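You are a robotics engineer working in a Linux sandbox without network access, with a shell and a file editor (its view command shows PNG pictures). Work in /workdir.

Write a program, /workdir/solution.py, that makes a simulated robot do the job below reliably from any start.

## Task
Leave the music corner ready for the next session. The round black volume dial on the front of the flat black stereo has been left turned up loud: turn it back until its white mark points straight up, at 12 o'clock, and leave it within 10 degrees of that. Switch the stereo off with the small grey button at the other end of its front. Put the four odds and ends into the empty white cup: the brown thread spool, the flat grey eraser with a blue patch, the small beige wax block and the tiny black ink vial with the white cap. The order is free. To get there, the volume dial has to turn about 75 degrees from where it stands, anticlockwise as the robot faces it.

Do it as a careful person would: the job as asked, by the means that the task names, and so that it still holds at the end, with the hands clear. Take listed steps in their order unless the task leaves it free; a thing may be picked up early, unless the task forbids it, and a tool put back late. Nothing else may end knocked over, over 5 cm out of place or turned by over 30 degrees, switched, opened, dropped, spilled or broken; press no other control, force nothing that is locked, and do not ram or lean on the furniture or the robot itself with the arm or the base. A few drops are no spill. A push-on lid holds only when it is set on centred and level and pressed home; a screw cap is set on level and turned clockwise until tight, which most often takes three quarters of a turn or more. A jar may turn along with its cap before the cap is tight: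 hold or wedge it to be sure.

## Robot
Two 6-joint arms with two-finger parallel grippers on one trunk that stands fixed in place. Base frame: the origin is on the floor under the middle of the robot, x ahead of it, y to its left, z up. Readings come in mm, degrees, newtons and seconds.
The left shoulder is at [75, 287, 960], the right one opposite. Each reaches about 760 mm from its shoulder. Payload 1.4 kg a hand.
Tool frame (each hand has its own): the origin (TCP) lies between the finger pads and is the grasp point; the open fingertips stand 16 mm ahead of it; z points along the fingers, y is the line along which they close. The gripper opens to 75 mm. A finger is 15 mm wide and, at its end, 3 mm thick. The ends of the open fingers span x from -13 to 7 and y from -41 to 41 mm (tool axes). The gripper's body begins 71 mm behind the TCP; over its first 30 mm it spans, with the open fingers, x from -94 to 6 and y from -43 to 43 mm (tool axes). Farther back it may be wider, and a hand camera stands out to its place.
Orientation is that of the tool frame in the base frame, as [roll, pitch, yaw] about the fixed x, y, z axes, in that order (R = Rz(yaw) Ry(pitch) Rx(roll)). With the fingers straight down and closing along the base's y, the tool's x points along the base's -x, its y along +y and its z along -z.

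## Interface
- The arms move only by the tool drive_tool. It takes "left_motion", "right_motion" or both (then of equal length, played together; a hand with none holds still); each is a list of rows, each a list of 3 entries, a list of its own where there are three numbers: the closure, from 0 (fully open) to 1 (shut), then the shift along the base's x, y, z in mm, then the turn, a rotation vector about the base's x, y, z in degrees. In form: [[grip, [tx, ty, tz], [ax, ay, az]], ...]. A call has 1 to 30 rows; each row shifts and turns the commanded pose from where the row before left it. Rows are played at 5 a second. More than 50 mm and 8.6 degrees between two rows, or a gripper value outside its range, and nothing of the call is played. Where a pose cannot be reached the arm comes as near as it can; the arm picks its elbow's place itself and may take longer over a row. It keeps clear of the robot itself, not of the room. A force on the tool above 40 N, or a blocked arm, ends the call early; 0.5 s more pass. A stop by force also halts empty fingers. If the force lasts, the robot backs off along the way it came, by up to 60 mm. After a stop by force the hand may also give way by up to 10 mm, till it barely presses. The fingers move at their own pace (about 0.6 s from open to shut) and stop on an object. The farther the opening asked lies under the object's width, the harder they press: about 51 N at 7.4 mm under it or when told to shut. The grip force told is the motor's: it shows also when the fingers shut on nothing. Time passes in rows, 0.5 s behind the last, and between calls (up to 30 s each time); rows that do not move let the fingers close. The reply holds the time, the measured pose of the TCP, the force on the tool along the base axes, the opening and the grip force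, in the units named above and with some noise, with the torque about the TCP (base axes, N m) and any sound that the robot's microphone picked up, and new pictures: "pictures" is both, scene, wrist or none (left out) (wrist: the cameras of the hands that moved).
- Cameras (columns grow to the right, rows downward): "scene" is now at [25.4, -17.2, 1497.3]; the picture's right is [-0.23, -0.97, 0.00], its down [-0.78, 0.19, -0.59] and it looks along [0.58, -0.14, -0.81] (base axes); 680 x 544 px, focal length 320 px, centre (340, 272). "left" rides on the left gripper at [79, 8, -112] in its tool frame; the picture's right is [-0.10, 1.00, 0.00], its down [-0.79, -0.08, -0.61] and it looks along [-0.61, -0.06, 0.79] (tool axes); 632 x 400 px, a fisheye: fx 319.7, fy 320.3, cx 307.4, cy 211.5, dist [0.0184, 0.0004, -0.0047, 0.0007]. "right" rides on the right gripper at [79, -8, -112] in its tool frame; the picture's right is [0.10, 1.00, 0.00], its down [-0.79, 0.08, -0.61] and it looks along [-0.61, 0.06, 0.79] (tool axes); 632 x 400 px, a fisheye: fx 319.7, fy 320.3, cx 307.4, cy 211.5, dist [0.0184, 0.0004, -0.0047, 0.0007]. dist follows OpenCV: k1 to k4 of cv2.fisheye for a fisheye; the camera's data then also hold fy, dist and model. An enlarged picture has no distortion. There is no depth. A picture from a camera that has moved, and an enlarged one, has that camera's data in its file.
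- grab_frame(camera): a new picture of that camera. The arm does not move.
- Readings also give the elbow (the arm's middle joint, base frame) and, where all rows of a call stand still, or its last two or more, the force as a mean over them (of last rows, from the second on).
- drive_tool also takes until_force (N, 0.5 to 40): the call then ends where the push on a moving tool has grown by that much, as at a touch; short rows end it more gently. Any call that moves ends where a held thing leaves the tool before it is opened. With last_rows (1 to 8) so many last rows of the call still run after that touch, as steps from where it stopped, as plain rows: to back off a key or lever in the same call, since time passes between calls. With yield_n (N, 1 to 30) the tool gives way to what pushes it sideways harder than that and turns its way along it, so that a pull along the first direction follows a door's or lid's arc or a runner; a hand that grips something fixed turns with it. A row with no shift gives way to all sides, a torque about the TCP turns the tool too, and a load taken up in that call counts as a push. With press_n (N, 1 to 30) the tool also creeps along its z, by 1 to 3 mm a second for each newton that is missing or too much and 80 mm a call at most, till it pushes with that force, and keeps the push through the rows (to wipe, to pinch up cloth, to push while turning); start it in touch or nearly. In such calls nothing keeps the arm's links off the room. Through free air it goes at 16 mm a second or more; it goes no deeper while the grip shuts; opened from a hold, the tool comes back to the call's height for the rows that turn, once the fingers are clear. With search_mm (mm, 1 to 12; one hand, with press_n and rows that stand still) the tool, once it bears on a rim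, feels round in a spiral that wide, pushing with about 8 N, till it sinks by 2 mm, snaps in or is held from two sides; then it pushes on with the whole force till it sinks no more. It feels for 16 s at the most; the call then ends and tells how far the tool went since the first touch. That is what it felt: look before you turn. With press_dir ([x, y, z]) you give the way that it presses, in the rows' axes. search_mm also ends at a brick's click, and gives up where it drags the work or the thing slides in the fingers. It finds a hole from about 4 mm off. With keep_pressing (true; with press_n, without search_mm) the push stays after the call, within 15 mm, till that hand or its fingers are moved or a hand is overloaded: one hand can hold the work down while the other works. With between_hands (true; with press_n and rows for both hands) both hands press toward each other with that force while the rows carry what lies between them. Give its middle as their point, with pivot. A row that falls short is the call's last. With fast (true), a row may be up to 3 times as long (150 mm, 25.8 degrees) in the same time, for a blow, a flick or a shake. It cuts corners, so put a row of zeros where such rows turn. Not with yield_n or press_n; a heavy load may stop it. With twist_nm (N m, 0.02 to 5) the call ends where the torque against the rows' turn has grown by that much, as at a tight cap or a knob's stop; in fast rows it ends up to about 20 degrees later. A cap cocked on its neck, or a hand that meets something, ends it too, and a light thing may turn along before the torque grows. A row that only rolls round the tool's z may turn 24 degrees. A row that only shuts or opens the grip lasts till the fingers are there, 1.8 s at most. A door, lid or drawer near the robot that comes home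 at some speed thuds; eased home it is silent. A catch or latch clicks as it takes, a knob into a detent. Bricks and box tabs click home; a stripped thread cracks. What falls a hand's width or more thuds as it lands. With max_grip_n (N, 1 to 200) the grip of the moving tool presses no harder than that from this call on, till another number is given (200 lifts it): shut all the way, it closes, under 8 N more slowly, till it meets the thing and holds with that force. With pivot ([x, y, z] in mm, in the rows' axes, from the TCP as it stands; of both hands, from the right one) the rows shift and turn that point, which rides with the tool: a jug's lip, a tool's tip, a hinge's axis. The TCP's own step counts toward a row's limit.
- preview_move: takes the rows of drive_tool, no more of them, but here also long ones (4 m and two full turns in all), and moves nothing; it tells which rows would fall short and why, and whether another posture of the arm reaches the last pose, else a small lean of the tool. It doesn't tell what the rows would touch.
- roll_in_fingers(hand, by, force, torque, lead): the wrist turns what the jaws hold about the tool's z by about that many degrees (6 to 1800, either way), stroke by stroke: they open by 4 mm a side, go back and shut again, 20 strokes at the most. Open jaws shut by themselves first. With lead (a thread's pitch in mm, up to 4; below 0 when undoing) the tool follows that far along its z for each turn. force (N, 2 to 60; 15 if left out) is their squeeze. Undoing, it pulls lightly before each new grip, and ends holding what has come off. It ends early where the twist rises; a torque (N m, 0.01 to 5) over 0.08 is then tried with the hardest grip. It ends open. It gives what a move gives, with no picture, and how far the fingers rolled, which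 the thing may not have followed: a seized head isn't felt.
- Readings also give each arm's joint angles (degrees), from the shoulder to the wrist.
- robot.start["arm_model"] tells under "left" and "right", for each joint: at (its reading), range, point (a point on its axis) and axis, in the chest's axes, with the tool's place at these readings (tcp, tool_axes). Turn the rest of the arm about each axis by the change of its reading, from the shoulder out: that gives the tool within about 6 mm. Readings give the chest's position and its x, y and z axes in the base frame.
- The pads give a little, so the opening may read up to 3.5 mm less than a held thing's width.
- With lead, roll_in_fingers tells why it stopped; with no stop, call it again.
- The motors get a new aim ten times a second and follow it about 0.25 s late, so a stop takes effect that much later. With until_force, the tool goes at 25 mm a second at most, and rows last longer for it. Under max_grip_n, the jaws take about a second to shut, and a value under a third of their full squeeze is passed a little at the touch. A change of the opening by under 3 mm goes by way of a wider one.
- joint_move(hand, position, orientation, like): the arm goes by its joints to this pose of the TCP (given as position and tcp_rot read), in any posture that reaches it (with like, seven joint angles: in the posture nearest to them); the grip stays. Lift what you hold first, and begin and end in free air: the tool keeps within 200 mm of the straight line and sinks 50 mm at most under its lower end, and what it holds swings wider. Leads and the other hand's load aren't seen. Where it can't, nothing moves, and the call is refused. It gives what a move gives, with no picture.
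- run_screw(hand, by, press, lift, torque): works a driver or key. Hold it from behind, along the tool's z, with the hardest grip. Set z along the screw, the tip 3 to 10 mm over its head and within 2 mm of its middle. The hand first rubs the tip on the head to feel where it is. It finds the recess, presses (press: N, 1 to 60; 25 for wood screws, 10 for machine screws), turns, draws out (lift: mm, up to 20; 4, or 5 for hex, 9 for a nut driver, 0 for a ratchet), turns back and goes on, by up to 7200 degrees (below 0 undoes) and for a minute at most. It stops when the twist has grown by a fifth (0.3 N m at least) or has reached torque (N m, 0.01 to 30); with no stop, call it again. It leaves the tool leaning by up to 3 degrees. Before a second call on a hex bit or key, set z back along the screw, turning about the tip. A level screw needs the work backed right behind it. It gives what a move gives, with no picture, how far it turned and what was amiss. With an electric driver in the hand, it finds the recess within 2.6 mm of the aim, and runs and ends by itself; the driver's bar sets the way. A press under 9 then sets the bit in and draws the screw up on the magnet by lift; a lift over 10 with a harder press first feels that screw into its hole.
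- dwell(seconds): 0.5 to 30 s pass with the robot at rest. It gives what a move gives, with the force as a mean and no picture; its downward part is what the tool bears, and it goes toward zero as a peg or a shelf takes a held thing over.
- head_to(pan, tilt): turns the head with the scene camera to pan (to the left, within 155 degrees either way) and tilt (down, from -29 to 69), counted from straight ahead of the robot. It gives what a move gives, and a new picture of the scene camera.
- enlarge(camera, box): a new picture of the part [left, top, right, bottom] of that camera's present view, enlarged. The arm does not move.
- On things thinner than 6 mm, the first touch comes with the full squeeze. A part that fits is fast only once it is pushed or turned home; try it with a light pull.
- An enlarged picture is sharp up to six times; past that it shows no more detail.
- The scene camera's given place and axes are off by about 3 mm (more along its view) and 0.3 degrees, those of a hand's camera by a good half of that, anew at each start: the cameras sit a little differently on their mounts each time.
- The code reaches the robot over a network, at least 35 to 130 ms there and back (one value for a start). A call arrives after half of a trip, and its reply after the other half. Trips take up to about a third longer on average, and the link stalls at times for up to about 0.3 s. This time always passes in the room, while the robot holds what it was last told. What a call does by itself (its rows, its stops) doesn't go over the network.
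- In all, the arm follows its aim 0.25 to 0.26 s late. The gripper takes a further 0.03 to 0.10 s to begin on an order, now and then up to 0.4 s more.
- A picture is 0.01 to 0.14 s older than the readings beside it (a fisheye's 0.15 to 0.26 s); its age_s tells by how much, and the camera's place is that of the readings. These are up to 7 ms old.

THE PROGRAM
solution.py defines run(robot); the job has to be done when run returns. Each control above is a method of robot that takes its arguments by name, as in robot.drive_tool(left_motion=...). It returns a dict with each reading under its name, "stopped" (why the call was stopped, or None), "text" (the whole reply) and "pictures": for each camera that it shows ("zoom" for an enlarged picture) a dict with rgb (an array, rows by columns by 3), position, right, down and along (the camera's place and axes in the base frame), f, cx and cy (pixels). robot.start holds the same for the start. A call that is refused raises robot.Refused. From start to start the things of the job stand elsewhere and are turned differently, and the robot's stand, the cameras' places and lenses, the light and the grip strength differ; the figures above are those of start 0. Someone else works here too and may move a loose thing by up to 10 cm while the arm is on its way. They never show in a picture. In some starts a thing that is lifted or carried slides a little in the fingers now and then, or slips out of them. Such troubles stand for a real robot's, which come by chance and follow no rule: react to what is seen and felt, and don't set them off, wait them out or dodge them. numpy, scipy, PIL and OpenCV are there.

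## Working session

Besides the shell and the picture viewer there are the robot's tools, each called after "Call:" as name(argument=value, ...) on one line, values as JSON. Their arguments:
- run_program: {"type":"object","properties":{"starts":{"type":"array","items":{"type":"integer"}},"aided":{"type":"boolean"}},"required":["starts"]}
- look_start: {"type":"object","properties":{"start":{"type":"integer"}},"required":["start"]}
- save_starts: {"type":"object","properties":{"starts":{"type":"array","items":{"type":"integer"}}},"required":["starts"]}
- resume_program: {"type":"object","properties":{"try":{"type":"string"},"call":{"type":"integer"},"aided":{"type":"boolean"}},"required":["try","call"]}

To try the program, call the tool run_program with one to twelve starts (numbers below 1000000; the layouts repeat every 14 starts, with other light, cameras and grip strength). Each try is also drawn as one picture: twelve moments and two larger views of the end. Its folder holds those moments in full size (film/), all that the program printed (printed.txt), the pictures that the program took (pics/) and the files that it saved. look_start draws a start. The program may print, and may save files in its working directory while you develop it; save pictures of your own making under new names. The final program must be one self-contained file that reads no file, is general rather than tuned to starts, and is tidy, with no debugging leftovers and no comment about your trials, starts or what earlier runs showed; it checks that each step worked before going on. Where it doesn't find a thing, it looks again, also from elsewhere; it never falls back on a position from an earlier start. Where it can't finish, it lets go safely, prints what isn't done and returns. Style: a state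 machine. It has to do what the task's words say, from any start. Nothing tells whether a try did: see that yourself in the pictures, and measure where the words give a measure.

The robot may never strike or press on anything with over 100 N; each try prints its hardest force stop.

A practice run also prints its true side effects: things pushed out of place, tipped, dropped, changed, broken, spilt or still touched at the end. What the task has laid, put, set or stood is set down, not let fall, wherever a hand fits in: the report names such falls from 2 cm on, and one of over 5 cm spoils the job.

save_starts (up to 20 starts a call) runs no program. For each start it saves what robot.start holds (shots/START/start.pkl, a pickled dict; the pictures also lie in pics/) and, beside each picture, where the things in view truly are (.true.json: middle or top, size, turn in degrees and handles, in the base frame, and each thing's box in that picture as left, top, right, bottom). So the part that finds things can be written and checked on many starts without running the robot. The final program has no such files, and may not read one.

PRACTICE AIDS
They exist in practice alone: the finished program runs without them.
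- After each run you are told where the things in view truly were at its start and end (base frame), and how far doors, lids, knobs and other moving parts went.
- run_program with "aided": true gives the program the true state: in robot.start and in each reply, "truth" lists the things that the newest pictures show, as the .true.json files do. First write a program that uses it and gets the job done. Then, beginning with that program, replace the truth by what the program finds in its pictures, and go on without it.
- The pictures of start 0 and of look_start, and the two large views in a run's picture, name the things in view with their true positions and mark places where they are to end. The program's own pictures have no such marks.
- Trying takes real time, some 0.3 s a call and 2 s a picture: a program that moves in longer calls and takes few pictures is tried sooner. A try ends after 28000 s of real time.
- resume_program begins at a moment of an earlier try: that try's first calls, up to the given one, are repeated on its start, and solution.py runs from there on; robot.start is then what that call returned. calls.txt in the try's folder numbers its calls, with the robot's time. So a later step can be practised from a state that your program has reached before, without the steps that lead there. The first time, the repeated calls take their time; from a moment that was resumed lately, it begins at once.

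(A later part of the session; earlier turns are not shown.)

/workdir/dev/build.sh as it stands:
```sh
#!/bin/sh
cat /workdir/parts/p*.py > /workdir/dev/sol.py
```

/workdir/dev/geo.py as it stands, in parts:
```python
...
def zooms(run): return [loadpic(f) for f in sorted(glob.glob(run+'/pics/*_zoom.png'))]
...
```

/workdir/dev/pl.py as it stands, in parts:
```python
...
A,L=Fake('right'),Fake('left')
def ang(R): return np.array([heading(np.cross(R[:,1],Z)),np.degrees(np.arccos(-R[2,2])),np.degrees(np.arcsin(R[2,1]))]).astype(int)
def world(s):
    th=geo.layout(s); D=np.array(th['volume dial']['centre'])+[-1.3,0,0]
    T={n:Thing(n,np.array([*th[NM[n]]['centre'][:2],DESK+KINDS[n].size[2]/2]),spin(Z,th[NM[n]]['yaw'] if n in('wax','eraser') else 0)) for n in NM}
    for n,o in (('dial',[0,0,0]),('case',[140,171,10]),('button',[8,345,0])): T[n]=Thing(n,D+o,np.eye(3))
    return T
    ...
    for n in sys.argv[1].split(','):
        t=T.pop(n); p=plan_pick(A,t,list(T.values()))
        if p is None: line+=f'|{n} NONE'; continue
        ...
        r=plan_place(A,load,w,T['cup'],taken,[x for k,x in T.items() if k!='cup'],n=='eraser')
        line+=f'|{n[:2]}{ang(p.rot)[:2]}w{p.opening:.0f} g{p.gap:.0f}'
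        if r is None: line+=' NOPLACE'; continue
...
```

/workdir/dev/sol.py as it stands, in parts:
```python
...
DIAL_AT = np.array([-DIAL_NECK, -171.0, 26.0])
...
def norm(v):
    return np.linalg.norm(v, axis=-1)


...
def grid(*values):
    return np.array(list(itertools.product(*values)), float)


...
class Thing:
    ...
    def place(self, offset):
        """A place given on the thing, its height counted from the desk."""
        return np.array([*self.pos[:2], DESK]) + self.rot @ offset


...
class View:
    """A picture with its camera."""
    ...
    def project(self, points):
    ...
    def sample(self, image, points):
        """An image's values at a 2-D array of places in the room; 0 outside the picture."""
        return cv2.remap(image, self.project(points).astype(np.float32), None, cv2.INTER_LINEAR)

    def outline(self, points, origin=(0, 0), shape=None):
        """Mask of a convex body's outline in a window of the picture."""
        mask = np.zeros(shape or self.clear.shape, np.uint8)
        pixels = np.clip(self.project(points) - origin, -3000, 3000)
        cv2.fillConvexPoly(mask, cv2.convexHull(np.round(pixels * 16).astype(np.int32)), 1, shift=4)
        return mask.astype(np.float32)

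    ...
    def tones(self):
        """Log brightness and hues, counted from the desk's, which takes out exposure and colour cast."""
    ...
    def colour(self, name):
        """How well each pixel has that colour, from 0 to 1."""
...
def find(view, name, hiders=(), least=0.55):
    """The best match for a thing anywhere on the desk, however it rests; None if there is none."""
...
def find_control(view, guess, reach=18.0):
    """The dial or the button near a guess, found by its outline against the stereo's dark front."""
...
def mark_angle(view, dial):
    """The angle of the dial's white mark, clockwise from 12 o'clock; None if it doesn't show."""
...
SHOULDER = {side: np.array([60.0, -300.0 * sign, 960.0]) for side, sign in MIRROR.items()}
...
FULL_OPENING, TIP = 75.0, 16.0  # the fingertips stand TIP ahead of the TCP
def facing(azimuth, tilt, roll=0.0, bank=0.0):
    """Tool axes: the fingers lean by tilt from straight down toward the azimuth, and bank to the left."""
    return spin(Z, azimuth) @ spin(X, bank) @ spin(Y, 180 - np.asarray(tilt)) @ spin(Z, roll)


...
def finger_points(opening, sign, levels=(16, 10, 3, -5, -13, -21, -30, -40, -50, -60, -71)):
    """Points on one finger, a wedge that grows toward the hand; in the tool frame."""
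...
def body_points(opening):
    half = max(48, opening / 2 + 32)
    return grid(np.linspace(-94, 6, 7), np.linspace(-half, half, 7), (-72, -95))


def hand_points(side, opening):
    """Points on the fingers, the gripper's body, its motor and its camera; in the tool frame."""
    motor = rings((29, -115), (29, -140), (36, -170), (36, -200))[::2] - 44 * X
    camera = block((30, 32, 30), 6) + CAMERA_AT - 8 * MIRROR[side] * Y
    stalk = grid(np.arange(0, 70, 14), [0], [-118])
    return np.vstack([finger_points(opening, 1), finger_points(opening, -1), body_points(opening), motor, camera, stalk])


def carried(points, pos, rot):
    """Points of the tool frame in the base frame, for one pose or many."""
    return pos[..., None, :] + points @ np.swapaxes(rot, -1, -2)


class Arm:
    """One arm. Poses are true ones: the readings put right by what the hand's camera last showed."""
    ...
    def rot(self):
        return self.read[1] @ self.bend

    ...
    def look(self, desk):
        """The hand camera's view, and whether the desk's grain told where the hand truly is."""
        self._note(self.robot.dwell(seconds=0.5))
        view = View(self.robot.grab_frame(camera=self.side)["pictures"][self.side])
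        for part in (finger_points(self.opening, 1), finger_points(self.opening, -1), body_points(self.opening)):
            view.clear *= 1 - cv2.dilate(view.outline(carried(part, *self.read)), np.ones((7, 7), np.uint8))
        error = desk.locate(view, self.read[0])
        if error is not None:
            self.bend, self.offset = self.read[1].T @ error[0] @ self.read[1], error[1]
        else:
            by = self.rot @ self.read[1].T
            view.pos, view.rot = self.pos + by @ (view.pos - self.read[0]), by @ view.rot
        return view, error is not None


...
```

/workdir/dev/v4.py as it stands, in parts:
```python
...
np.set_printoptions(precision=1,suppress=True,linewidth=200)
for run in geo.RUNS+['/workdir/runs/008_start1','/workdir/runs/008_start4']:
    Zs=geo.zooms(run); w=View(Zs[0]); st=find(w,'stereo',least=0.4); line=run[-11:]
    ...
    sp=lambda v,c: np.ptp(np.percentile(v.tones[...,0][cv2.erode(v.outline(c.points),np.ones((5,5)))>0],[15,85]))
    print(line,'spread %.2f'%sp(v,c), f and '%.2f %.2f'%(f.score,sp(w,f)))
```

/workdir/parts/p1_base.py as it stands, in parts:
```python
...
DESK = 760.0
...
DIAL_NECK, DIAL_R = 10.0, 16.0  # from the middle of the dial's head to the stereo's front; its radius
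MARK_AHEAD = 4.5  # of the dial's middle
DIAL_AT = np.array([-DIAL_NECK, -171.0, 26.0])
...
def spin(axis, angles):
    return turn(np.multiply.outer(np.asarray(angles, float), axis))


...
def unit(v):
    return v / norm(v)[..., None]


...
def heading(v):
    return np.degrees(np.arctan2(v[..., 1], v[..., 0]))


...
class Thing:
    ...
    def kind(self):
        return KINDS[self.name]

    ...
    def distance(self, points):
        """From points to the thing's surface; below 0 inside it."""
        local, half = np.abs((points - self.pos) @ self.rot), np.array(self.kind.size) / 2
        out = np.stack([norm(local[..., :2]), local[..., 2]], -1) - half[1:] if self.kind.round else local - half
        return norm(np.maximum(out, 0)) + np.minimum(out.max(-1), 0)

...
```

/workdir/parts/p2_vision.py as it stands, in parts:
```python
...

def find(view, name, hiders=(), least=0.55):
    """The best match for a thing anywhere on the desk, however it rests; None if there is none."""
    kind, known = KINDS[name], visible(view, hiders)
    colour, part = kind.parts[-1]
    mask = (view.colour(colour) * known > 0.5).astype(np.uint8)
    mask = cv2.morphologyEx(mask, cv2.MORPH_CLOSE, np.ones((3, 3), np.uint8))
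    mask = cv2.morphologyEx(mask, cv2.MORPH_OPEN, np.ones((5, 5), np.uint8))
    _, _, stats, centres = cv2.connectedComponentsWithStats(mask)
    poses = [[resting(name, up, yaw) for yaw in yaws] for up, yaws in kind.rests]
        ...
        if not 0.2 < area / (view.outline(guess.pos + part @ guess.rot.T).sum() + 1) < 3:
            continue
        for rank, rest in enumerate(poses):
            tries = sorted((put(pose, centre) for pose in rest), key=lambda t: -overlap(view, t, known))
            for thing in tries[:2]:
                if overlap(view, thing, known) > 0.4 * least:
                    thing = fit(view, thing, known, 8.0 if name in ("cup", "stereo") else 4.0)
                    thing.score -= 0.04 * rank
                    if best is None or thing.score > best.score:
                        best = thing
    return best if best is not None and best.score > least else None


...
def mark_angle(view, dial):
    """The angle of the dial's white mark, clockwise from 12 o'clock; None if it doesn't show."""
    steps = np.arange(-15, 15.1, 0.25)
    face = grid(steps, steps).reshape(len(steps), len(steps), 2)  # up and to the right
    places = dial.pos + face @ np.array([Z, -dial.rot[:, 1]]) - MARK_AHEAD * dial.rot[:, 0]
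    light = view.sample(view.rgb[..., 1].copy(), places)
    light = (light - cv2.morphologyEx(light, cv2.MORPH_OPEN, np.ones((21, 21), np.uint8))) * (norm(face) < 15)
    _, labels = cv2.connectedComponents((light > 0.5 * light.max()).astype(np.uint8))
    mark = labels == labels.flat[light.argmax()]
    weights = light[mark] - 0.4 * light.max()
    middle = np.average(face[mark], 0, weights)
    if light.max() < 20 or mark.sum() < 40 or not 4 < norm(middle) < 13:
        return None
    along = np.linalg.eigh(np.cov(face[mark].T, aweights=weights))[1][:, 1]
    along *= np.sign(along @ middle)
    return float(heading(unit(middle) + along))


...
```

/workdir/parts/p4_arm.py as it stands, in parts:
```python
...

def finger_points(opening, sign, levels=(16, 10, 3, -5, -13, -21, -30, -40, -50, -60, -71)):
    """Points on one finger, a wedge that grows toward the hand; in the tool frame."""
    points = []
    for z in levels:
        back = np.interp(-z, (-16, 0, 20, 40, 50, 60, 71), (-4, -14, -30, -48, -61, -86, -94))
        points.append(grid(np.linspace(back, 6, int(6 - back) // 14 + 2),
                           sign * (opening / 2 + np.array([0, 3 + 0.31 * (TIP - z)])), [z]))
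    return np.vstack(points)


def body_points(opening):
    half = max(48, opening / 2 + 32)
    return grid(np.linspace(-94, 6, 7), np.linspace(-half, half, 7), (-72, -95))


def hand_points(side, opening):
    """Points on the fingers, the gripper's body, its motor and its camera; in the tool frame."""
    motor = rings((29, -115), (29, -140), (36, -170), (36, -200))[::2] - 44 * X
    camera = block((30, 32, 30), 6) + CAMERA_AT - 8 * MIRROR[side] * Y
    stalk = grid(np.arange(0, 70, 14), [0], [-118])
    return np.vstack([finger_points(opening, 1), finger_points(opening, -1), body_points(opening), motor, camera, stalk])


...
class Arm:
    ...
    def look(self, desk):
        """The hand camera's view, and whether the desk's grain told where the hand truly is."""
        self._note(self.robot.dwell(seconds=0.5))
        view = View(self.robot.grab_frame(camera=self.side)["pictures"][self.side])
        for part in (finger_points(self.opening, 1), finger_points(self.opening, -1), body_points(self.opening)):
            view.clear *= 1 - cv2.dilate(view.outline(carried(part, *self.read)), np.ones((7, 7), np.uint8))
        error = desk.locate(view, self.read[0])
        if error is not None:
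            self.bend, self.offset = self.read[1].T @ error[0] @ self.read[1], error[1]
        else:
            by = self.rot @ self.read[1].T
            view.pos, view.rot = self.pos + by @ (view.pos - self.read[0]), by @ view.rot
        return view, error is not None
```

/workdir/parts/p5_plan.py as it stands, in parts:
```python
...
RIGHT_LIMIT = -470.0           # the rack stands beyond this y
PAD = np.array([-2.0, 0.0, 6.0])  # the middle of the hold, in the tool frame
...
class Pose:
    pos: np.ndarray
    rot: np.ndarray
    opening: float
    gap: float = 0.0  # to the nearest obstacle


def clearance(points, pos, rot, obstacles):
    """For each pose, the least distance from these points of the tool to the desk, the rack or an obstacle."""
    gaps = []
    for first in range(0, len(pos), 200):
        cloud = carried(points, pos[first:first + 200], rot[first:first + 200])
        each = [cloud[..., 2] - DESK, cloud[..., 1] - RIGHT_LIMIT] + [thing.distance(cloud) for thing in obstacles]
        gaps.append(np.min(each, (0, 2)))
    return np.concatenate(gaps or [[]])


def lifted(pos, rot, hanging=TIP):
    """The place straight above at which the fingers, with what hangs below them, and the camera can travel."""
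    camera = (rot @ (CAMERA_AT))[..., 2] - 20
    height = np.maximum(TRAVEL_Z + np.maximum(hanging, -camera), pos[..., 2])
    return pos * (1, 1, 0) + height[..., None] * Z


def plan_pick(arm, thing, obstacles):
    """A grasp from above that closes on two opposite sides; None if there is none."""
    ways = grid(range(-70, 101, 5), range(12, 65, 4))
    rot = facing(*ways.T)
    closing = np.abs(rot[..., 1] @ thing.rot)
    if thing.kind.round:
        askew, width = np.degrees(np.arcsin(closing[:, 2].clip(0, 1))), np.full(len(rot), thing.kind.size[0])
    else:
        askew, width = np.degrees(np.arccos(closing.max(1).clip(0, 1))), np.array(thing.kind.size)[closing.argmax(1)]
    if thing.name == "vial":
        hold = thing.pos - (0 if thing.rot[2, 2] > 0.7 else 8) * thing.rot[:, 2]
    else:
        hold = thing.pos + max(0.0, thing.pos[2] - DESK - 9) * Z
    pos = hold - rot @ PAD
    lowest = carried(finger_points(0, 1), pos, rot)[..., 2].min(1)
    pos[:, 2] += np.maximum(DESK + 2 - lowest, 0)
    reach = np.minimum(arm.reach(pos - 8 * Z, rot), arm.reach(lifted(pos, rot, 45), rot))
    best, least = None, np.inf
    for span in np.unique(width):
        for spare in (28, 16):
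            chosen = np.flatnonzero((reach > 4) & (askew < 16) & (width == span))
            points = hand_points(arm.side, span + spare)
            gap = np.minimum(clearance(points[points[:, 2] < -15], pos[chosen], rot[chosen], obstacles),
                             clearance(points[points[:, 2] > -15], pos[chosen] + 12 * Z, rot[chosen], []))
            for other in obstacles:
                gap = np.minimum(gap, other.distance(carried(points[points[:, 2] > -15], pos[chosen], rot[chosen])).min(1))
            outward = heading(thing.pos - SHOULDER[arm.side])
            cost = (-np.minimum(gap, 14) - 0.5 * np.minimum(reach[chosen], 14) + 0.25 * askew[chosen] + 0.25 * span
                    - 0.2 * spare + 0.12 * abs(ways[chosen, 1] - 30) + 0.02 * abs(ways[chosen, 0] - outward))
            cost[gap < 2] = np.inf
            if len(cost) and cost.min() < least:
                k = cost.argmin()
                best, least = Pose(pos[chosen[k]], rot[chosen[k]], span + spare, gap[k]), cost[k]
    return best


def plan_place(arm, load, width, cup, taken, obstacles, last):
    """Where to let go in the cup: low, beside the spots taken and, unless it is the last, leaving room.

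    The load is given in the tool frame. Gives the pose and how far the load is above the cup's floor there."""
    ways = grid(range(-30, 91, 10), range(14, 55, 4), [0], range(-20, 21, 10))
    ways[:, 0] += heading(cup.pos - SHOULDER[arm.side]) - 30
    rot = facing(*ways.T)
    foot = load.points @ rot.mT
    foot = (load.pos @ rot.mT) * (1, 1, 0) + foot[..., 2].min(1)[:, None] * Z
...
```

```bash
cd /workdir/dev; cat > v5.py <<'E'
import geo, numpy as np, time, cv2, sol, pickle
from sol import *
np.set_printoptions(precision=1,suppress=True,linewidth=200)
ims=[]
for run in geo.RUNS+['/workdir/runs/008_start1','/workdir/runs/008_start4']:
    Zs=geo.zooms(run); w=View(Zs[0]); st=find(w,'stereo',least=0.4); line=run[-11:]
    for z in (Zs[2:3] if '008' not in run else [z for z in Zs if z['f']>1800]):
        v=View(z)
        if norm(v.project(st.place(DIAL_AT))-[340,272])>200: continue
        d=find_control(v,Thing('dial',st.place(DIAL_AT),st.rot))
        steps=np.arange(-22,22,0.25); face = grid(steps[::-1], steps).reshape(len(steps), len(steps), 2)
        places = d.pos + face @ np.array([Z, -d.rot[:, 1]]) - 4.5 * d.rot[:, 0]
        im=(255*(v.sample(v.rgb,places)/255)**0.65).astype(np.uint8)[...,::-1].copy(); cv2.circle(im,(88,88),2,(0,255,0)); cv2.putText(im,f'{run[-7:]} {mark_angle(v,d) or 0:.0f}',(2,12),0,.45,(0,255,255)); ims.append(im)
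    v=View(Zs[1]); c=find(v,'cup',[st]); f=find(w,'cup',[st,c],0.3)
    sp=lambda v,c: np.ptp(np.percentile(v.tones[...,0][v.outline(c.points)*cv2.erode(v.colour('white'),np.ones((5,5)))>0.5],[15,85]))
    print(line,'spread %.2f'%sp(v,c), f and '%.2f %.2f'%(f.score,sp(w,f)),end=';')
while len(ims)%7: ims.append(ims[0]*0)
cv2.imwrite('o.png',np.vstack([np.hstack(ims[i:i+7]) for i in range(0,len(ims),7)]))
E
python v5.py
```

```text
/005_start0 spread 0.63 0.75 0.00;005_start10 spread 0.70 0.68 0.00;005_start15 spread 0.64 0.52 0.00;007_start30 spread 0.56 0.68 0.00;007_start31 spread 0.44 0.69 0.00;007_start32 spread 0.77 0.69 0.01;007_start33 spread 0.54 0.72 0.00;007_start34 spread 0.57 0.63 0.00;007_start35 spread 0.51 0.76 0.00;007_start36 spread 0.58 0.68 0.00;007_start37 spread 0.48 0.67 0.00;007_start39 spread 0.59 0.74 0.00;007_start40 spread 0.47 0.75 0.00;007_start41 spread 0.51 0.66 0.00;007_start52 spread 0.68 0.67 0.00;/008_start1 spread 0.49 0.69 0.00;/008_start4 spread 0.51 0.69 0.00;
```

View /workdir/dev/o.png

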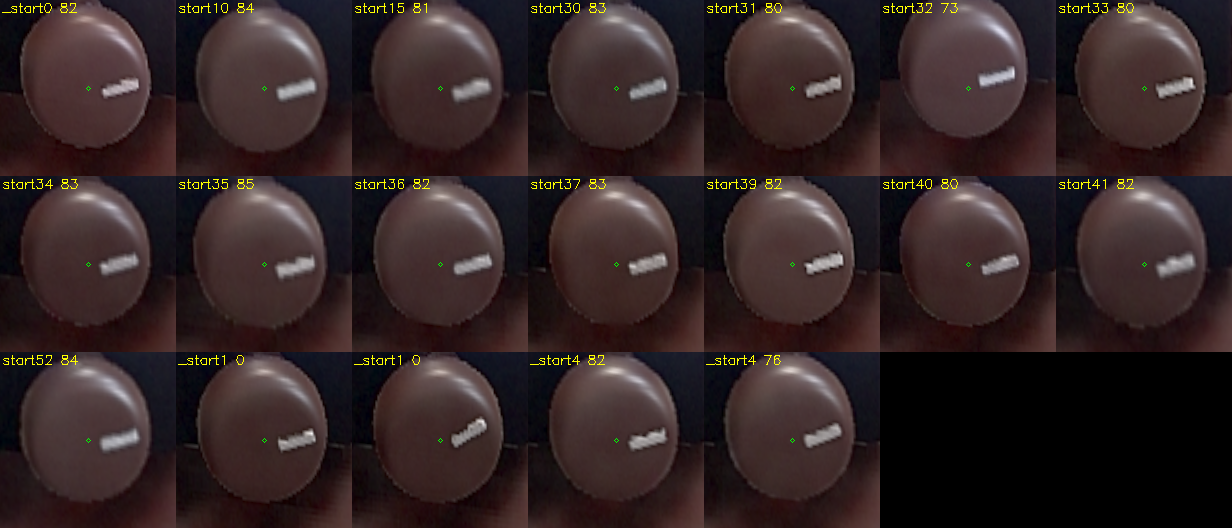

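```bash
cd /workdir; python - <<'E'
s=open('parts/p2_vision.py').read()
a=s.index("    _, labels = cv2.connectedComponents((light"); b=s.index("    along = np.linalg.eigh")
s=s[:a]+'''    level = np.percentile(light, 99)
    count, labels = cv2.connectedComponents((light > 0.4 * level).astype(np.uint8))
    if count < 2 or level < 12:
        return None
    mark = labels == np.bincount(labels.ravel())[1:].argmax() + 1
    weights = np.minimum(light[mark], 0.7 * level) - 0.35 * level
    middle = np.average(face[mark], 0, weights)
    if mark.sum() < 150 or not 4 < norm(middle) < 13:
        return None
'''+s[b:]
s=s.replace('''                    if best is None or thing.score > best.score:
''','''                    if (best is None or thing.score > best.score) and (name != "cup" or shaded(view, thing)):
''')
s=s.replace('''def find(view''','''def shaded(view, thing):
    """Whether a white thing shows light and shade, as a sheet of paper does not."""
    white = view.outline(thing.points) * cv2.erode(view.colour("white"), np.ones((5, 5), np.uint8)) > 0.5
    return white.any() and np.ptp(np.percentile(view.tones[white, 0], (15, 85))) > 0.15


def find(view''')
open('parts/p2_vision.py','w').write(s)
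s=open('parts/p1_base.py').read()
s=s.replace("MARK_AHEAD = 4.5","MARK_AHEAD = 6.8")
open('parts/p1_base.py','w').write(s)
E
sh dev/build.sh; cd dev; cat > v4.py <<'E'
import geo, numpy as np, time, cv2, sol, pickle
from sol import *
r=[]
for run in geo.RUNS+['/workdir/runs/008_start1','/workdir/runs/008_start4']:
    Zs=geo.zooms(run); w=View(Zs[0]); st=find(w,'stereo',least=0.4)
    for z in (Zs[2:3] if '008' not in run else [z for z in Zs if z['f']>1800]):
        v=View(z)
        if norm(v.project(st.place(DIAL_AT))-[340,272])>200: continue
        d=find_control(v,Thing('dial',st.place(DIAL_AT),st.rot)); r.append(mark_angle(v,d))
print(np.round(np.array(r,float),1))
E
python v4.py
```

```text
[73.1 75.6 73.2 73.2 71.9 64.  72.9 73.9 76.1 74.5 72.9 72.7 73.1 73.
 74.6 73.5 56.9 73.  66.2]
```

```bash
cd /workdir; sed -i 's/MARK_AHEAD = 6.8/MARK_AHEAD = 6.5/' parts/p1_base.py; python - <<'E'
s=open('parts/p5_plan.py').read()
a=s.index("def clearance"); b=s.index("def lifted")
s=s[:a]+'''def clearance(points, pos, rot, obstacles):
    """For each pose, the least distance from these points of the tool to the desk, the rack or an obstacle.

    The fingertips may come down to the desk."""
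    floor, gaps = np.where(points[:, 2] > -15, -np.inf, DESK), []
    for first in range(0, len(pos), 200):
        cloud = carried(points, pos[first:first + 200], rot[first:first + 200])
        each = [cloud[..., 2] - floor, cloud[..., 1] - RIGHT_LIMIT] + [thing.distance(cloud) for thing in obstacles]
        gaps.append(np.min(each, (0, 2)))
    return np.concatenate(gaps or [[]])


'''+s[b:]
a=s.index("def plan_pick"); b=s.index("def plan_place")
s=s[:a]+'''def plan_pick(arm, thing, obstacles):
    """A grasp from above that closes on two opposite sides; None if there is none."""
    ways = grid(range(-84, 85, 6), range(12, 65, 4), [0], range(-12, 13, 6))
    rot = spin(Z, heading(thing.pos - SHOULDER[arm.side])) @ facing(*ways.T)
    closing = np.abs(rot[..., 1] @ thing.rot).clip(0, 1)
    if thing.kind.round:
        askew, width = np.degrees(np.arcsin(closing[:, 2])), np.full(len(rot), thing.kind.size[0])
    else:
        askew, width = np.degrees(np.arccos(closing.max(1))), np.array(thing.kind.size)[closing.argmax(1)]
    if thing.name == "vial":
        hold = thing.pos - (0 if thing.rot[2, 2] > 0.7 else 8) * thing.rot[:, 2]
    else:
        hold = thing.pos + max(0.0, thing.pos[2] - DESK - 9) * Z
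    best, least = None, np.inf
    for span, spare in itertools.product(np.unique(width), (28, 16)):
        points, pos = hand_points(arm.side, span + spare), hold - rot @ PAD
        pos[:, 2] += np.maximum(DESK + 2 - carried(points[points[:, 2] > 0], pos, rot)[..., 2].min(1), 0)
        reach = np.minimum(arm.reach(pos - 8 * Z, rot), arm.reach(lifted(pos, rot, 45), rot))
        chosen = np.flatnonzero((reach > 4) & (askew < 22) & (width == span))
        gap = clearance(points, pos[chosen], rot[chosen], obstacles)
        awkward = (0.25 * askew + 0.3 * abs(ways[:, 3]) + 0.12 * abs(ways[:, 1] - 30) + 0.02 * abs(ways[:, 0])
                   - 0.5 * np.minimum(reach, 14) + 0.25 * span - 0.2 * spare)
        cost = np.where(gap > 2, awkward[chosen] - 1.5 * np.minimum(gap, 14), np.inf)
        if len(cost) and cost.min() < least:
            k = cost.argmin()
            best, least = Pose(pos[chosen[k]], rot[chosen[k]], span + spare, gap[k]), cost[k]
    return best


def held(thing, pos, rot):
    """The thing in the frame of a tool that has shut on it, centred and squared between the fingers; and its width."""
    local = rot.T @ thing.rot
    if thing.kind.round:
        across, width = unit(Y - local[:, 2] * local[1, 2]), thing.kind.size[0]
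    else:
        k = np.abs(local[1]).argmax()
        across, width = local[:, k] * np.sign(local[1, k]), thing.kind.size[k]
    square = Rotation.align_vectors([Y], [across])[0].as_matrix()
    return Thing(thing.name, rot.T @ (thing.pos - pos) * (1, 0, 1), square @ local), width


'''+s[b:]
open('parts/p5_plan.py','w').write(s)
E
sh dev/build.sh; cd dev; python - <<'E'
s=open('pl.py').read()
a=s.index("        t=T.pop(n)"); b=s.index("        line+=f'|{n[:2]}")
s=s[:a]+'''        t=T.pop(n); p=plan_pick(A,t,list(T.values())); arm=A
        if p is None or p.gap<10:
            q=plan_pick(L,t,list(T.values()))
            if q is not None and (p is None or q.gap>p.gap): p,arm=q,L; line+='|LEFT'
        if p is None: line+=f'|{n} NONE'; continue
        load,w=held(t,p.pos,p.rot)
        r=plan_place(arm,load,w,T['cup'],taken,[x for k,x in T.items() if k!='cup'],n=='eraser')
'''+s[b:]
s=s.replace("{ang(p.rot)[:2]}","{ang(p.rot)}")
open('pl.py','w').write(s)
E
python pl.py vial,spool,wax,eraser | tr -s ' '
```

```text
 0 |vi[22 31 0]w50 g17>[11 42 0] r20 f17|sp[28 31 0]w54 g36>[21 14 0] r13 f17|wa[-30 27 0]w50 g42>[-48 30 0] r20 f11|eraser NONE 8.8s 
 1 |vi[ 9 27 0]w50 g39>[89 42 0] r20 f17|sp[ 9 27 0]w54 g22>[-30 38 0] r18 f12|wa[26 16 0]w50 g15>[-10 17 -10] r14 f11|er[-14 35 0]w73 g17>[49 25 0] r6 f41 13.4s 
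 2 |vi[ 9 27 0]w50 g39>[46 34 0] r17 f14|sp[51 27 0]w54 g12>[-33 38 0] r20 f15|wa[13 27 0]w50 g50>[16 17 0] r16 f12|er[36 31 0]w50 g33>[16 22 0] r0 f26 13.0s 
 3 |vi[ 7 27 0]w50 g39>[79 38 0] r20 f18|LEFT|sp[-76 56 0]w42 g7>[-65 42 0] r18 f14|wa[50 27 0]w50 g28>[ 0 22 0] r20 f21|er[36 43 0]w50 g28>[ 9 26 0] r9 f29 10.2s 
 4 |vi[ 9 27 0]w50 g28>[79 38 0] r20 f18|sp[33 27 0]w54 g33>[-30 38 0] r18 f12|wa[ 1 27 0]w50 g53>[ 0 22 0] r20 f21|er[-18 24 6]w50 g14>[29 31 10] r9 f25 13.1s 
 5 |vi[ 4 27 0]w50 g39>[45 34 0] r17 f14|sp[46 27 0]w54 g11>[-34 38 0] r20 f15|wa[57 27 0]w50 g32>[15 18 0] r16 f12|er[13 27 0]w73 g35>[-4 22 0] r4 f40 13.0s 
 6 |vi[ 7 27 0]w50 g15>[45 34 0] r17 f14|LEFT|sp[-76 52 0]w54 g15>[-76 50 0] r20 f20|wa[-1 27 0]w50 g33>[15 24 9] r14 f12|er[68 35 0]w50 g32>[-4 24 9] r12 f23 9.9s 
 7 |vi[51 32 0]w50 g14>[78 42 0] r20 f17|sp[ 4 31 0]w54 g18>[-21 38 0] r18 f13|wa[-12 27 0]w50 g14>[-1 22 0] r20 f21|er[16 48 0]w73 g17>[-11 24 9] r4 f38 12.5s 
 8 |vi[-11 27 0]w50 g16>[43 34 0] r17 f14|sp[22 39 0]w54 g18>[-36 45 0] r20 f17|wa[43 27 0]w50 g58>[13 25 0] r16 f19|er[10 48 0]w73 g15>[-6 27 10] r4 f39 9.6s 
 9 |vi[ 9 27 0]w50 g15>[78 38 0] r20 f18|sp[33 27 0]w54 g36>[-41 34 0] r17 f11|wa[14 27 0]w50 g38>[-21 20 -10] r16 f11|er[17 31 0]w73 g33>[-11 14 0] r0 f37 15.7s 
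10 |vi[ 7 27 0]w50 g25>[10 38 0] r20 f18|sp[ 5 43 0]w54 g18>[80 45 0] r20 f21|wa[-11 27 0]w50 g43>[50 24 -9] r16 f14|er[-20 48 0]w73 g17>[70 27 -9] r4 f39 9.2s 
11 |vi[ 3 27 0]w50 g38>[45 34 0] r17 f14|sp[22 27 0]w54 g12>[-34 35 -10] r20 f18|wa[-6 27 0]w50 g17>[-14 17 0] r16 f12|er[21 32 0]w50 g33>[25 17 10] r13 f22 13.8s 
12 |vi[ 4 27 0]w50 g18>[-45 34 0] r17 f14|sp[28 31 0]w54 g28>[74 34 0] r16 f12|wa[70 27 0]w50 g31>[14 25 0] r20 f26|er[-52 32 0]w50 g14>[14 14 0] r4 f26 12.4s 
13 |vi[15 32 0]w50 g16>[78 42 0] r20 f17|sp[33 27 0]w54 g38>[-31 38 0] r18 f12|wa[-13 27 0]w50 g56>[-21 20 -10] r16 f11|er[11 27 0]w50 g17>[28 14 0] r4 f28 15.1s 
```

```bash
cd /workdir/dev; cat pl2.py; cat > pl3.py <<'E'
from pl import *
T=world(0); thing=T.pop('eraser'); obs=[T[k] for k in('cup','dial','case')]
for arm in (A,L):
    ways = grid(range(-120, 121, 4), range(0, 65, 3), [0], range(-24, 25, 6))
    rot = facing(*ways.T)
    closing = np.abs(rot[..., 1] @ thing.rot).clip(0, 1)
    askew, width = np.degrees(np.arccos(closing.max(1))), np.array(thing.kind.size)[closing.argmax(1)]
    for span,spare in ((22,16),(45,16)):
        points, pos = hand_points(arm.side, span + spare), thing.pos - rot @ PAD
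        pos[:, 2] += np.maximum(DESK + 2 - carried(points[points[:, 2] > 0], pos, rot)[..., 2].min(1), 0)
        reach = np.minimum(arm.reach(pos - 8 * Z, rot), arm.reach(lifted(pos, rot, 45), rot))
        ch = np.flatnonzero((reach > 1) & (askew < 30) & (width == span))
        gap = clearance(points, pos[ch], rot[ch], obs)
        for k in np.argsort(-gap+0.15*askew[ch]+0.3*abs(ways[ch,3]))[:6]:
            i=ch[k]; c=carried(points,pos[i],rot[i])
            print(arm.side,span,ways[i],'gap %.0f askew %.0f reach %.0f'%(gap[k],askew[i],reach[i]),[round(o.distance(c).min()) for o in obs],round(c[points[:,2]<-15,2].min()-DESK))
E
python pl3.py
```

```text
from pl import *
for s in (0,4,8):
  T=world(s); t=T['eraser']; obs=[T[k] for k in ('cup','case','dial')]
  ways=grid(range(-60,101,4),range(15,70,3),[0],range(-30,31,6)); rot=facing(*ways.T)
  for ax,w in ((0,22),(1,45)):
    c=rot[...,1]*(1,1,0); askew=np.degrees(np.arccos(abs(unit(c)@t.rot[:,ax]).clip(0,1)))
    for slide in (0,):
      pos=t.pos-rot@PAD; lowest=np.minimum(*[carried(finger_points(w+14,sg),pos,rot)[...,2].min(1) for sg in (1,-1)]); pos[:,2]+=np.maximum(762-lowest,0)
      k=(askew<46)&(A.reach(pos-6*Z,rot)>3); H=hand_points('right',w+14)
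      g=np.minimum(clearance(H[H[:,2]<-15],pos[k],rot[k],obs),np.min([o.distance(carried(H,pos[k],rot[k])).min(1) for o in obs],0))
      for bank in (0,6,12,18,30):
        out=[]
        for a in (10,16,22,30,38,46):
            v=np.where((askew[k]<a)&(abs(ways[k,3])<=bank),g,-99)
            if len(v): i=v.argmax(); out.append(f'{ways[k][i][[0,1,3]].astype(int)}g{v[i]:.0f}' if v[i]>-50 else '-')
        print(s,w,bank,*out)
right 22 [ 72.  48.   0. -12.] gap 4 askew 22 reach 1 [4, 19, 20] 21
right 22 [68. 54.  0. -6.] gap 2 askew 24 reach 2 [6, 20, 21] 2
right 22 [ 80.  54.   0. -18.] gap 6 askew 21 reach 6 [6, 16, 20] 7
right 22 [ 72.  51.   0. -12.] gap 4 askew 22 reach 6 [4, 19, 20] 13
right 22 [64. 54.  0. -6.] gap 2 askew 28 reach 13 [2, 21, 21] 2
right 22 [64. 51.  0. -6.] gap 2 askew 28 reach 7 [2, 22, 21] 11
right 45 [28. 42.  0. 12.] gap 13 askew 29 reach 5 [13, 36, 37] 27
right 45 [28. 39.  0.  0.] gap 8 askew 27 reach 7 [8, 36, 38] 31
right 45 [28. 42.  0.  0.] gap 5 askew 27 reach 19 [5, 36, 37] 29
right 45 [24. 42.  0. 18.] gap 11 askew 29 reach 5 [11, 34, 38] 25
right 45 [28. 42.  0.  6.] gap 7 askew 28 reach 12 [7, 36, 37] 28
right 45 [28. 45.  0. 12.] gap 8 askew 29 reach 17 [8, 36, 36] 25
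```

```bash
cd /workdir; python - <<'E'
s=open('parts/p5_plan.py').read()
a=s.index("def plan_pick"); b=s.index("def held")
s=s[:a]+'''def plan_pick(arm, thing, obstacles):
    """A grasp from above that closes on two opposite sides; None if there is none."""
    ways = grid(range(-84, 85, 6), range(12, 65, 4), [0], range(-12, 13, 6))
    rot = spin(Z, heading(thing.pos - SHOULDER[arm.side])) @ facing(*ways.T)
    size, closing = np.array(thing.kind.size), np.abs(rot[..., 1] @ thing.rot).clip(0, 1)
    if thing.kind.round:
        sides = [(size[0], np.degrees(np.arcsin(closing[:, 2])), 15)]
    else:  # a long thing turns square between the fingers even from far askew
        level = np.flatnonzero(abs(thing.rot[2]) < 0.7)
        sides = [(size[k], np.degrees(np.arccos(closing[:, k])), 46 if size[level].max() > 1.5 * size[k] else 22)
                 for k in level]
    if thing.name == "vial":
        hold = thing.pos - (0 if thing.rot[2, 2] > 0.7 else 8) * thing.rot[:, 2]
    else:
        hold = thing.pos + max(0.0, thing.pos[2] - DESK - 9) * Z
    best, least = None, np.inf
    for (width, askew, limit), extra in itertools.product(sides, (16, 28, 40)):
        if width + extra > FULL_OPENING:
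            continue
        points, pos = hand_points(arm.side, width + extra), hold - rot @ PAD
        pos[:, 2] += np.maximum(DESK + 2 - carried(points[points[:, 2] > 0], pos, rot)[..., 2].min(1), 0)
        reach = np.minimum(arm.reach(pos - 8 * Z, rot), arm.reach(lifted(pos, rot, 45), rot))
        spare = extra - (0 if thing.kind.round else 0.3 * askew + 0.005 * askew ** 2)
        chosen = np.flatnonzero((reach > 4) & (askew < limit) & (spare > 12))
        gap = clearance(points, pos[chosen], rot[chosen], obstacles)
        awkward = (0.2 * askew + 0.3 * abs(ways[:, 3]) + 0.12 * abs(ways[:, 1] - 30) + 0.02 * abs(ways[:, 0])
                   - 0.5 * np.minimum(reach, 14) + 0.4 * width - 0.25 * np.minimum(spare, 26) + 0.05 * extra)
        cost = np.where(gap > 2, awkward[chosen] - 1.5 * np.minimum(gap, 14), np.inf)
        if len(cost) and cost.min() < least:
            k = cost.argmin()
            best, least = Pose(pos[chosen[k]], rot[chosen[k]], width + extra, gap[k]), cost[k]
    return best


'''+s[b:]
s=s.replace('''def held(thing, pos, rot):
    """The thing in the frame of a tool that has shut on it, centred and squared between the fingers; and its width."""''','''def held(thing, pos, rot, width):
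    """The thing in the frame of a tool that has shut on it to that width: centred and square between the fingers."""''')
s=s.replace('''        across, width = unit(Y - local[:, 2] * local[1, 2]), thing.kind.size[0]
''','''        across = unit(Y - local[:, 2] * local[1, 2])
''').replace('''        k = np.abs(local[1]).argmax()
        across, width = local[:, k] * np.sign(local[1, k]), thing.kind.size[k]
''','''        k = (np.abs(local[1]) - np.abs(np.array(thing.kind.size) - width) / 20).argmax()
        across = local[:, k] * np.sign(local[1, k])
''').replace("square @ local), width","square @ local)")
s=s.replace("    gap: float = 0.0  # to the nearest obstacle\n","    gap: float = 0.0    # to the nearest obstacle\n    width: float = 0.0  # of what the fingers are to shut on\n").replace("width + extra, gap[k]), cost[k]","width + extra, gap[k], width), cost[k]")
open('parts/p5_plan.py','w').write(s)
s=open('dev/pl.py').read()
s=s.replace("load,w=held(t,p.pos,p.rot)","w=p.width; load=held(t,p.pos,p.rot,w)").replace("w{p.opening:.0f}","w{w}/{p.opening:.0f}").replace("n=='eraser')","n==sys.argv[1].split(',')[3:4])")
open('dev/pl.py','w').write(s)
E
sh dev/build.sh; cd dev; python pl.py eraser | tr -s ' '
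```

```text
 0 |eraser NONE 0.3s 
 1 |er[57 44 0]w22/62 g28>[ 0 24 -19] r16 f12 1.7s 
 2 |er[36 31 0]w22/50 g33>[16 24 -9] r11 f13 1.8s 
 3 |er[42 43 0]w22/50 g16>[ 89 24 -19] r16 f12 1.2s 
 4 |er[-18 24 6]w22/62 g13>[29 17 10] r11 f12 2.2s 
 5 |er[-70 23 11]w22/62 g16>[15 20 9] r12 f11 2.2s 
 6 |er[68 35 0]w22/50 g19>[-24 24 9] r11 f12 1.9s 
 7 |er[16 48 0]w45/73 g17>[18 50 0] r13 f48 1.1s 
 8 |er[10 48 0]w45/73 g15>[43 45 0] r11 f47 0.9s 
 9 |er[-42 32 6]w22/62 g14>[-21 24 -9] r12 f11 1.7s 
10 |er[-20 48 0]w45/73 g17>[70 50 0] r13 f48 0.8s 
11 |er[21 32 0]w22/50 g21>[35 17 10] r11 f12 2.2s 
12 |er[-52 32 0]w22/50 g14>[ 54 17 -10] r11 f12 1.5s 
13 |er[11 27 0]w22/50 g17>[38 17 10] r11 f14 2.3s 
```

```bash
cd /workdir/dev; cat > pl3.py <<'E'
from pl import *
for s in (0,7,8,10):
  T=world(s); thing=T.pop('eraser'); obs=[T[k] for k in('cup','dial','case')]
  print('layout',s)
  for op in (45,62):
    azs=np.arange(-80,101,8); print('op',op,'az',*['%3d'%a for a in azs])
    for bank in (-12,0,12) if s==0 else (0,):
        ways = grid(azs, range(12, 65, 2), [0], [bank]); rot = facing(*ways.T)
        points, pos = hand_points('right', op), thing.pos - rot @ PAD
        pos[:, 2] += np.maximum(DESK + 2 - carried(points[points[:, 2] > 0], pos, rot)[..., 2].min(1), 0)
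        reach = np.minimum(A.reach(pos - 8 * Z, rot), A.reach(lifted(pos, rot, 45), rot))
        gap=np.where(reach>3,clearance(points,pos,rot,obs),-99).reshape(len(azs),-1)
        print('  b%3d g'%bank,*['%3d'%a for a in gap.max(1)]); print('       t',*['%3d'%(12+2*a) for a in gap.argmax(1)])
E
python pl3.py
```

```text
layout 0
op 45 az -80 -72 -64 -56 -48 -40 -32 -24 -16  -8   0   8  16  24  32  40  48  56  64  72  80  88  96
  b-12 g -99 -99 -99 -99 -99 -21  -6   0  -5 -15 -18 -13  -9  -2   6  -1  -6  -8  -4   1 -99 -99 -99
       t  12  12  12  12  12  64  56  50  46  58  40  38  36  42  36  36  36  38  46  52  12  12  12
  b  0 g -99 -99 -99 -99 -27 -12  -9   0  -6 -15 -17 -17 -10   1   2  -4  -8  -4 -10 -99 -99 -99 -99
       t  12  12  12  12  64  54  48  44  54  56  38  38  44  42  40  42  46  50  58  12  12  12  12
  b 12 g -99 -99 -99 -19 -13 -10   0   0  -8 -12 -12 -13  -6   7   7   3  -2 -14 -99 -99 -99 -99 -99
       t  12  12  12  62  54  40  36  44  52  36  36  38  46  42  44  48  54  60  12  12  12  12  12
op 62 az -80 -72 -64 -56 -48 -40 -32 -24 -16  -8   0   8  16  24  32  40  48  56  64  72  80  88  96
  b-12 g -99 -99 -99 -99 -99 -19  -3   1  -5 -15 -16 -12  -7  -2   6  -1  -6  -8 -11  -3 -99 -99 -99
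       t  12  12  12  12  12  64  56  50  46  62  40  38  36  48  36  36  36  38  50  58  12  12  12
  b  0 g -99 -99 -99 -99 -27 -18 -11   1  -6 -15 -17 -17 -10   1   3  -5  -9 -13 -10 -99 -99 -99 -99
       t  12  12  12  12  64  54  48  44  54  56  38  38  44  42  40  42  46  50  58  12  12  12  12
  b 12 g -99 -99 -99 -17 -16 -10   0   0  -7 -10 -12 -11  -5   7   8   1  -2 -12 -99 -99 -99 -99 -99
       t  12  12  12  62  46  40  36  44  54  36  36  38  38  42  44  48  54  60  12  12  12  12  12
layout 7
op 45 az -80 -72 -64 -56 -48 -40 -32 -24 -16  -8   0   8  16  24  32  40  48  56  64  72  80  88  96
  b  0 g -99 -99 -99 -99 -99 -16 -10  -3  15  22  22  22  22  17  11   0 -10 -99 -99 -99 -99 -99 -99
       t  12  12  12  12  12  60  58  50  48  46  46  46  46  48  50  54  58  12  12  12  12  12  12
op 62 az -80 -72 -64 -56 -48 -40 -32 -24 -16  -8   0   8  16  24  32  40  48  56  64  72  80  88  96
  b  0 g -99 -99 -99 -99 -99 -16 -10  -3  12  16  18  21  22  17  11   0 -10 -99 -99 -99 -99 -99 -99
       t  12  12  12  12  12  60  58  50  48  48  46  46  46  48  50  54  58  12  12  12  12  12  12
layout 8
op 45 az -80 -72 -64 -56 -48 -40 -32 -24 -16  -8   0   8  16  24  32  40  48  56  64  72  80  88  96
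  b  0 g -99 -99 -99 -99 -99 -99 -21 -10   5  11  17  17  17  11  11   0 -10 -27 -99 -99 -99 -99 -99
       t  12  12  12  12  12  12  62  56  52  50  48  48  48  50  50  54  58  64  12  12  12  12  12
op 62 az -80 -72 -64 -56 -48 -40 -32 -24 -16  -8   0   8  16  24  32  40  48  56  64  72  80  88  96
  b  0 g -99 -99 -99 -99 -99 -99 -21 -10   5  11  13  16  17  11  11   0 -10 -27 -99 -99 -99 -99 -99
       t  12  12  12  12  12  12  62  56  52  50  48  48  48  50  50  54  58  64  12  12  12  12  12
layout 10
op 45 az -80 -72 -64 -56 -48 -40 -32 -24 -16  -8   0   8  16  24  32  40  48  56  64  72  80  88  96
  b  0 g -99 -99 -99 -99 -16   0  11  22  22  27  27  27  22  17   5  -5 -27 -99 -99 -99 -99 -99 -99
       t  12  12  12  12  60  54  50  46  46  44  44  44  46  48  52  56  64  12  12  12  12  12  12
op 62 az -80 -72 -64 -56 -48 -40 -32 -24 -16  -8   0   8  16  24  32  40  48  56  64  72  80  88  96
  b  0 g -99 -99 -99 -99 -16   0  11  22  22  27  27  27  22  17   5  -5 -27 -99 -99 -99 -99 -99 -99
       t  12  12  12  12  60  54  50  46  46  44  44  44  46  48  52  56  64  12  12  12  12  12  12
```

```bash
cd /workdir/dev; cat > h1.py <<'E'
import geo,pickle
from sol import *
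st=pickle.load(open('../shots/0/start.pkl','rb'))
class R: start=st
ims=[]
for side,cam in (('right','right'),('left','right'),('right','left'),('left','scene')):
    a=Arm(R,side); v=View(st['pictures'][cam]); im=(255*(v.rgb/255)**0.55).astype(np.uint8)[...,::-1].copy()
    k=2; im=cv2.resize(im,None,fx=k,fy=k,interpolation=cv2.INTER_CUBIC)
    for pts,c in ((finger_points(75,1),(0,255,0)),(finger_points(75,-1),(0,255,255)),(body_points(75),(255,0,255))):
        for p in v.project(carried(pts,*a.read)): cv2.circle(im,tuple(int(x) for x in (p+.5)*k),1,c,-1)
    ims.append(im)
cv2.imwrite('o.png',np.hstack([ims[0][:,100:1150],ims[3][300:1100-0,200:700][:788].repeat(1,0)[:788] if 0 else np.pad(ims[3][300:1088,200:700],((0,12),(0,0),(0,0)))]))
E
python h1.py
```

```text
(no output)
```

View /workdir/dev/o.png

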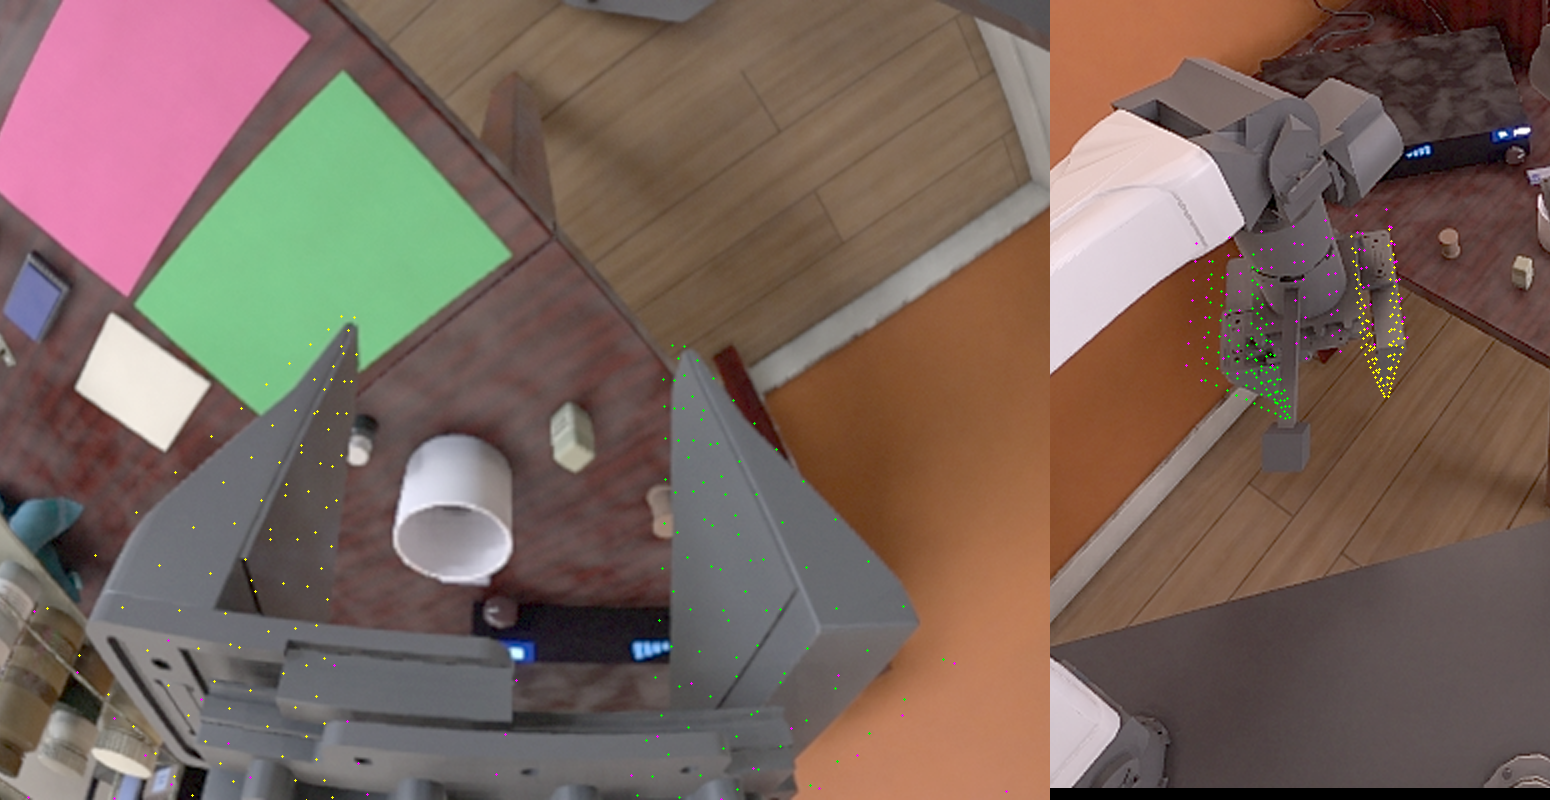

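```bash
cd /workdir; python - <<'E'
s=open('parts/p4_arm.py').read()
s=s.replace("-50, -60, -71)):","-50, -60, -73)):")
s=s.replace('''def body_points(opening):
    half = max(48, opening / 2 + 32)
    return grid(np.linspace(-94, 6, 7), np.linspace(-half, half, 7), (-72, -95))
''','''def body_points(half_width=46):
    return grid(np.linspace(-94, 6, 7), np.linspace(-half_width, half_width, 7), (-72, -85, -100))
''').replace("finger_points(opening, -1), body_points(opening), motor","finger_points(opening, -1), body_points(), motor").replace("body_points(self.opening)","body_points(60)")
open('parts/p4_arm.py','w').write(s)
s=open('parts/p5_plan.py').read()
s=s.replace("46 if size[level].max() > 1.5 * size[k] else 22)","46 if size[level].max() > 1.5 * size[k] else 30)")
open('parts/p5_plan.py','w').write(s)
E
sh dev/build.sh; cd dev; python pl3.py | head -16; python pl.py eraser | tr -s ' '
```

```text
layout 0
op 45 az -80 -72 -64 -56 -48 -40 -32 -24 -16  -8   0   8  16  24  32  40  48  56  64  72  80  88  96
  b-12 g -99 -99 -99 -99 -99 -21  -4   0  -5 -15 -18 -13  -9  -2   5  -2  -5  -7  -4   2 -99 -99 -99
       t  12  12  12  12  12  64  56  50  46  58  40  38  36  42  36  36  36  38  52  54  12  12  12
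  b  0 g -99 -99 -99 -99 -27 -11  -9   0  -7 -15 -17 -17 -10   1   2  -3  -7  -3 -10 -99 -99 -99 -99
       t  12  12  12  12  64  54  48  44  50  56  38  38  44  42  40  42  46  50  58  12  12  12  12
  b 12 g -99 -99 -99 -19 -12  -9  -1   0  -8 -12 -12 -13  -6   7   7   3  -2 -14 -99 -99 -99 -99 -99
       t  12  12  12  62  52  40  36  42  50  36  36  38  46  42  44  48  54  60  12  12  12  12  12
op 62 az -80 -72 -64 -56 -48 -40 -32 -24 -16  -8   0   8  16  24  32  40  48  56  64  72  80  88  96
  b-12 g -99 -99 -99 -99 -99 -19  -3   1  -5 -15 -16 -12  -7  -2   6  -2  -5  -7 -10  -2 -99 -99 -99
       t  12  12  12  12  12  64  56  50  46  62  40  38  36  44  36  36  36  38  50  52  12  12  12
  b  0 g -99 -99 -99 -99 -27 -17 -10   0  -7 -15 -17 -17 -10   1   2  -3  -8 -11 -10 -99 -99 -99 -99
       t  12  12  12  12  64  54  48  44  50  56  38  38  44  42  40  42  46  50  58  12  12  12  12
  b 12 g -99 -99 -99 -17 -15  -9   0   0  -8 -10 -12 -11  -5   7   8   1  -2 -12 -99 -99 -99 -99 -99
       t  12  12  12  62  46  40  36  42  52  36  36  38  38  42  44  48  54  60  12  12  12  12  12
layout 7
 0 |er[28 45 12]w45/73 g11>[71 45 0] r13 f39 1.7s 
 1 |er[57 44 0]w22/62 g28>[ 0 24 -19] r16 f12 1.7s 
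 2 |er[36 31 0]w22/50 g33>[16 24 -9] r11 f13 2.2s 
 3 |er[42 43 0]w22/50 g16>[ 89 24 -19] r16 f12 1.4s 
 4 |er[-18 24 6]w22/62 g13>[29 17 10] r11 f12 1.7s 
 5 |er[-70 23 11]w22/62 g16>[15 20 9] r12 f11 1.9s 
 6 |er[68 35 0]w22/50 g19>[-24 24 9] r11 f12 1.6s 
 7 |er[16 48 0]w45/73 g17>[18 50 0] r13 f48 1.2s 
 8 |er[10 48 0]w45/73 g15>[43 45 0] r11 f47 0.8s 
 9 |er[-42 32 6]w22/62 g14>[-21 24 -9] r12 f11 1.7s 
10 |er[-20 48 0]w45/73 g17>[70 50 0] r13 f48 1.0s 
11 |er[21 32 0]w22/50 g21>[35 17 10] r11 f12 2.1s 
12 |er[-52 32 0]w22/50 g14>[ 54 17 -10] r11 f12 2.5s 
13 |er[11 27 0]w22/50 g17>[38 17 10] r11 f14 2.6s 
```

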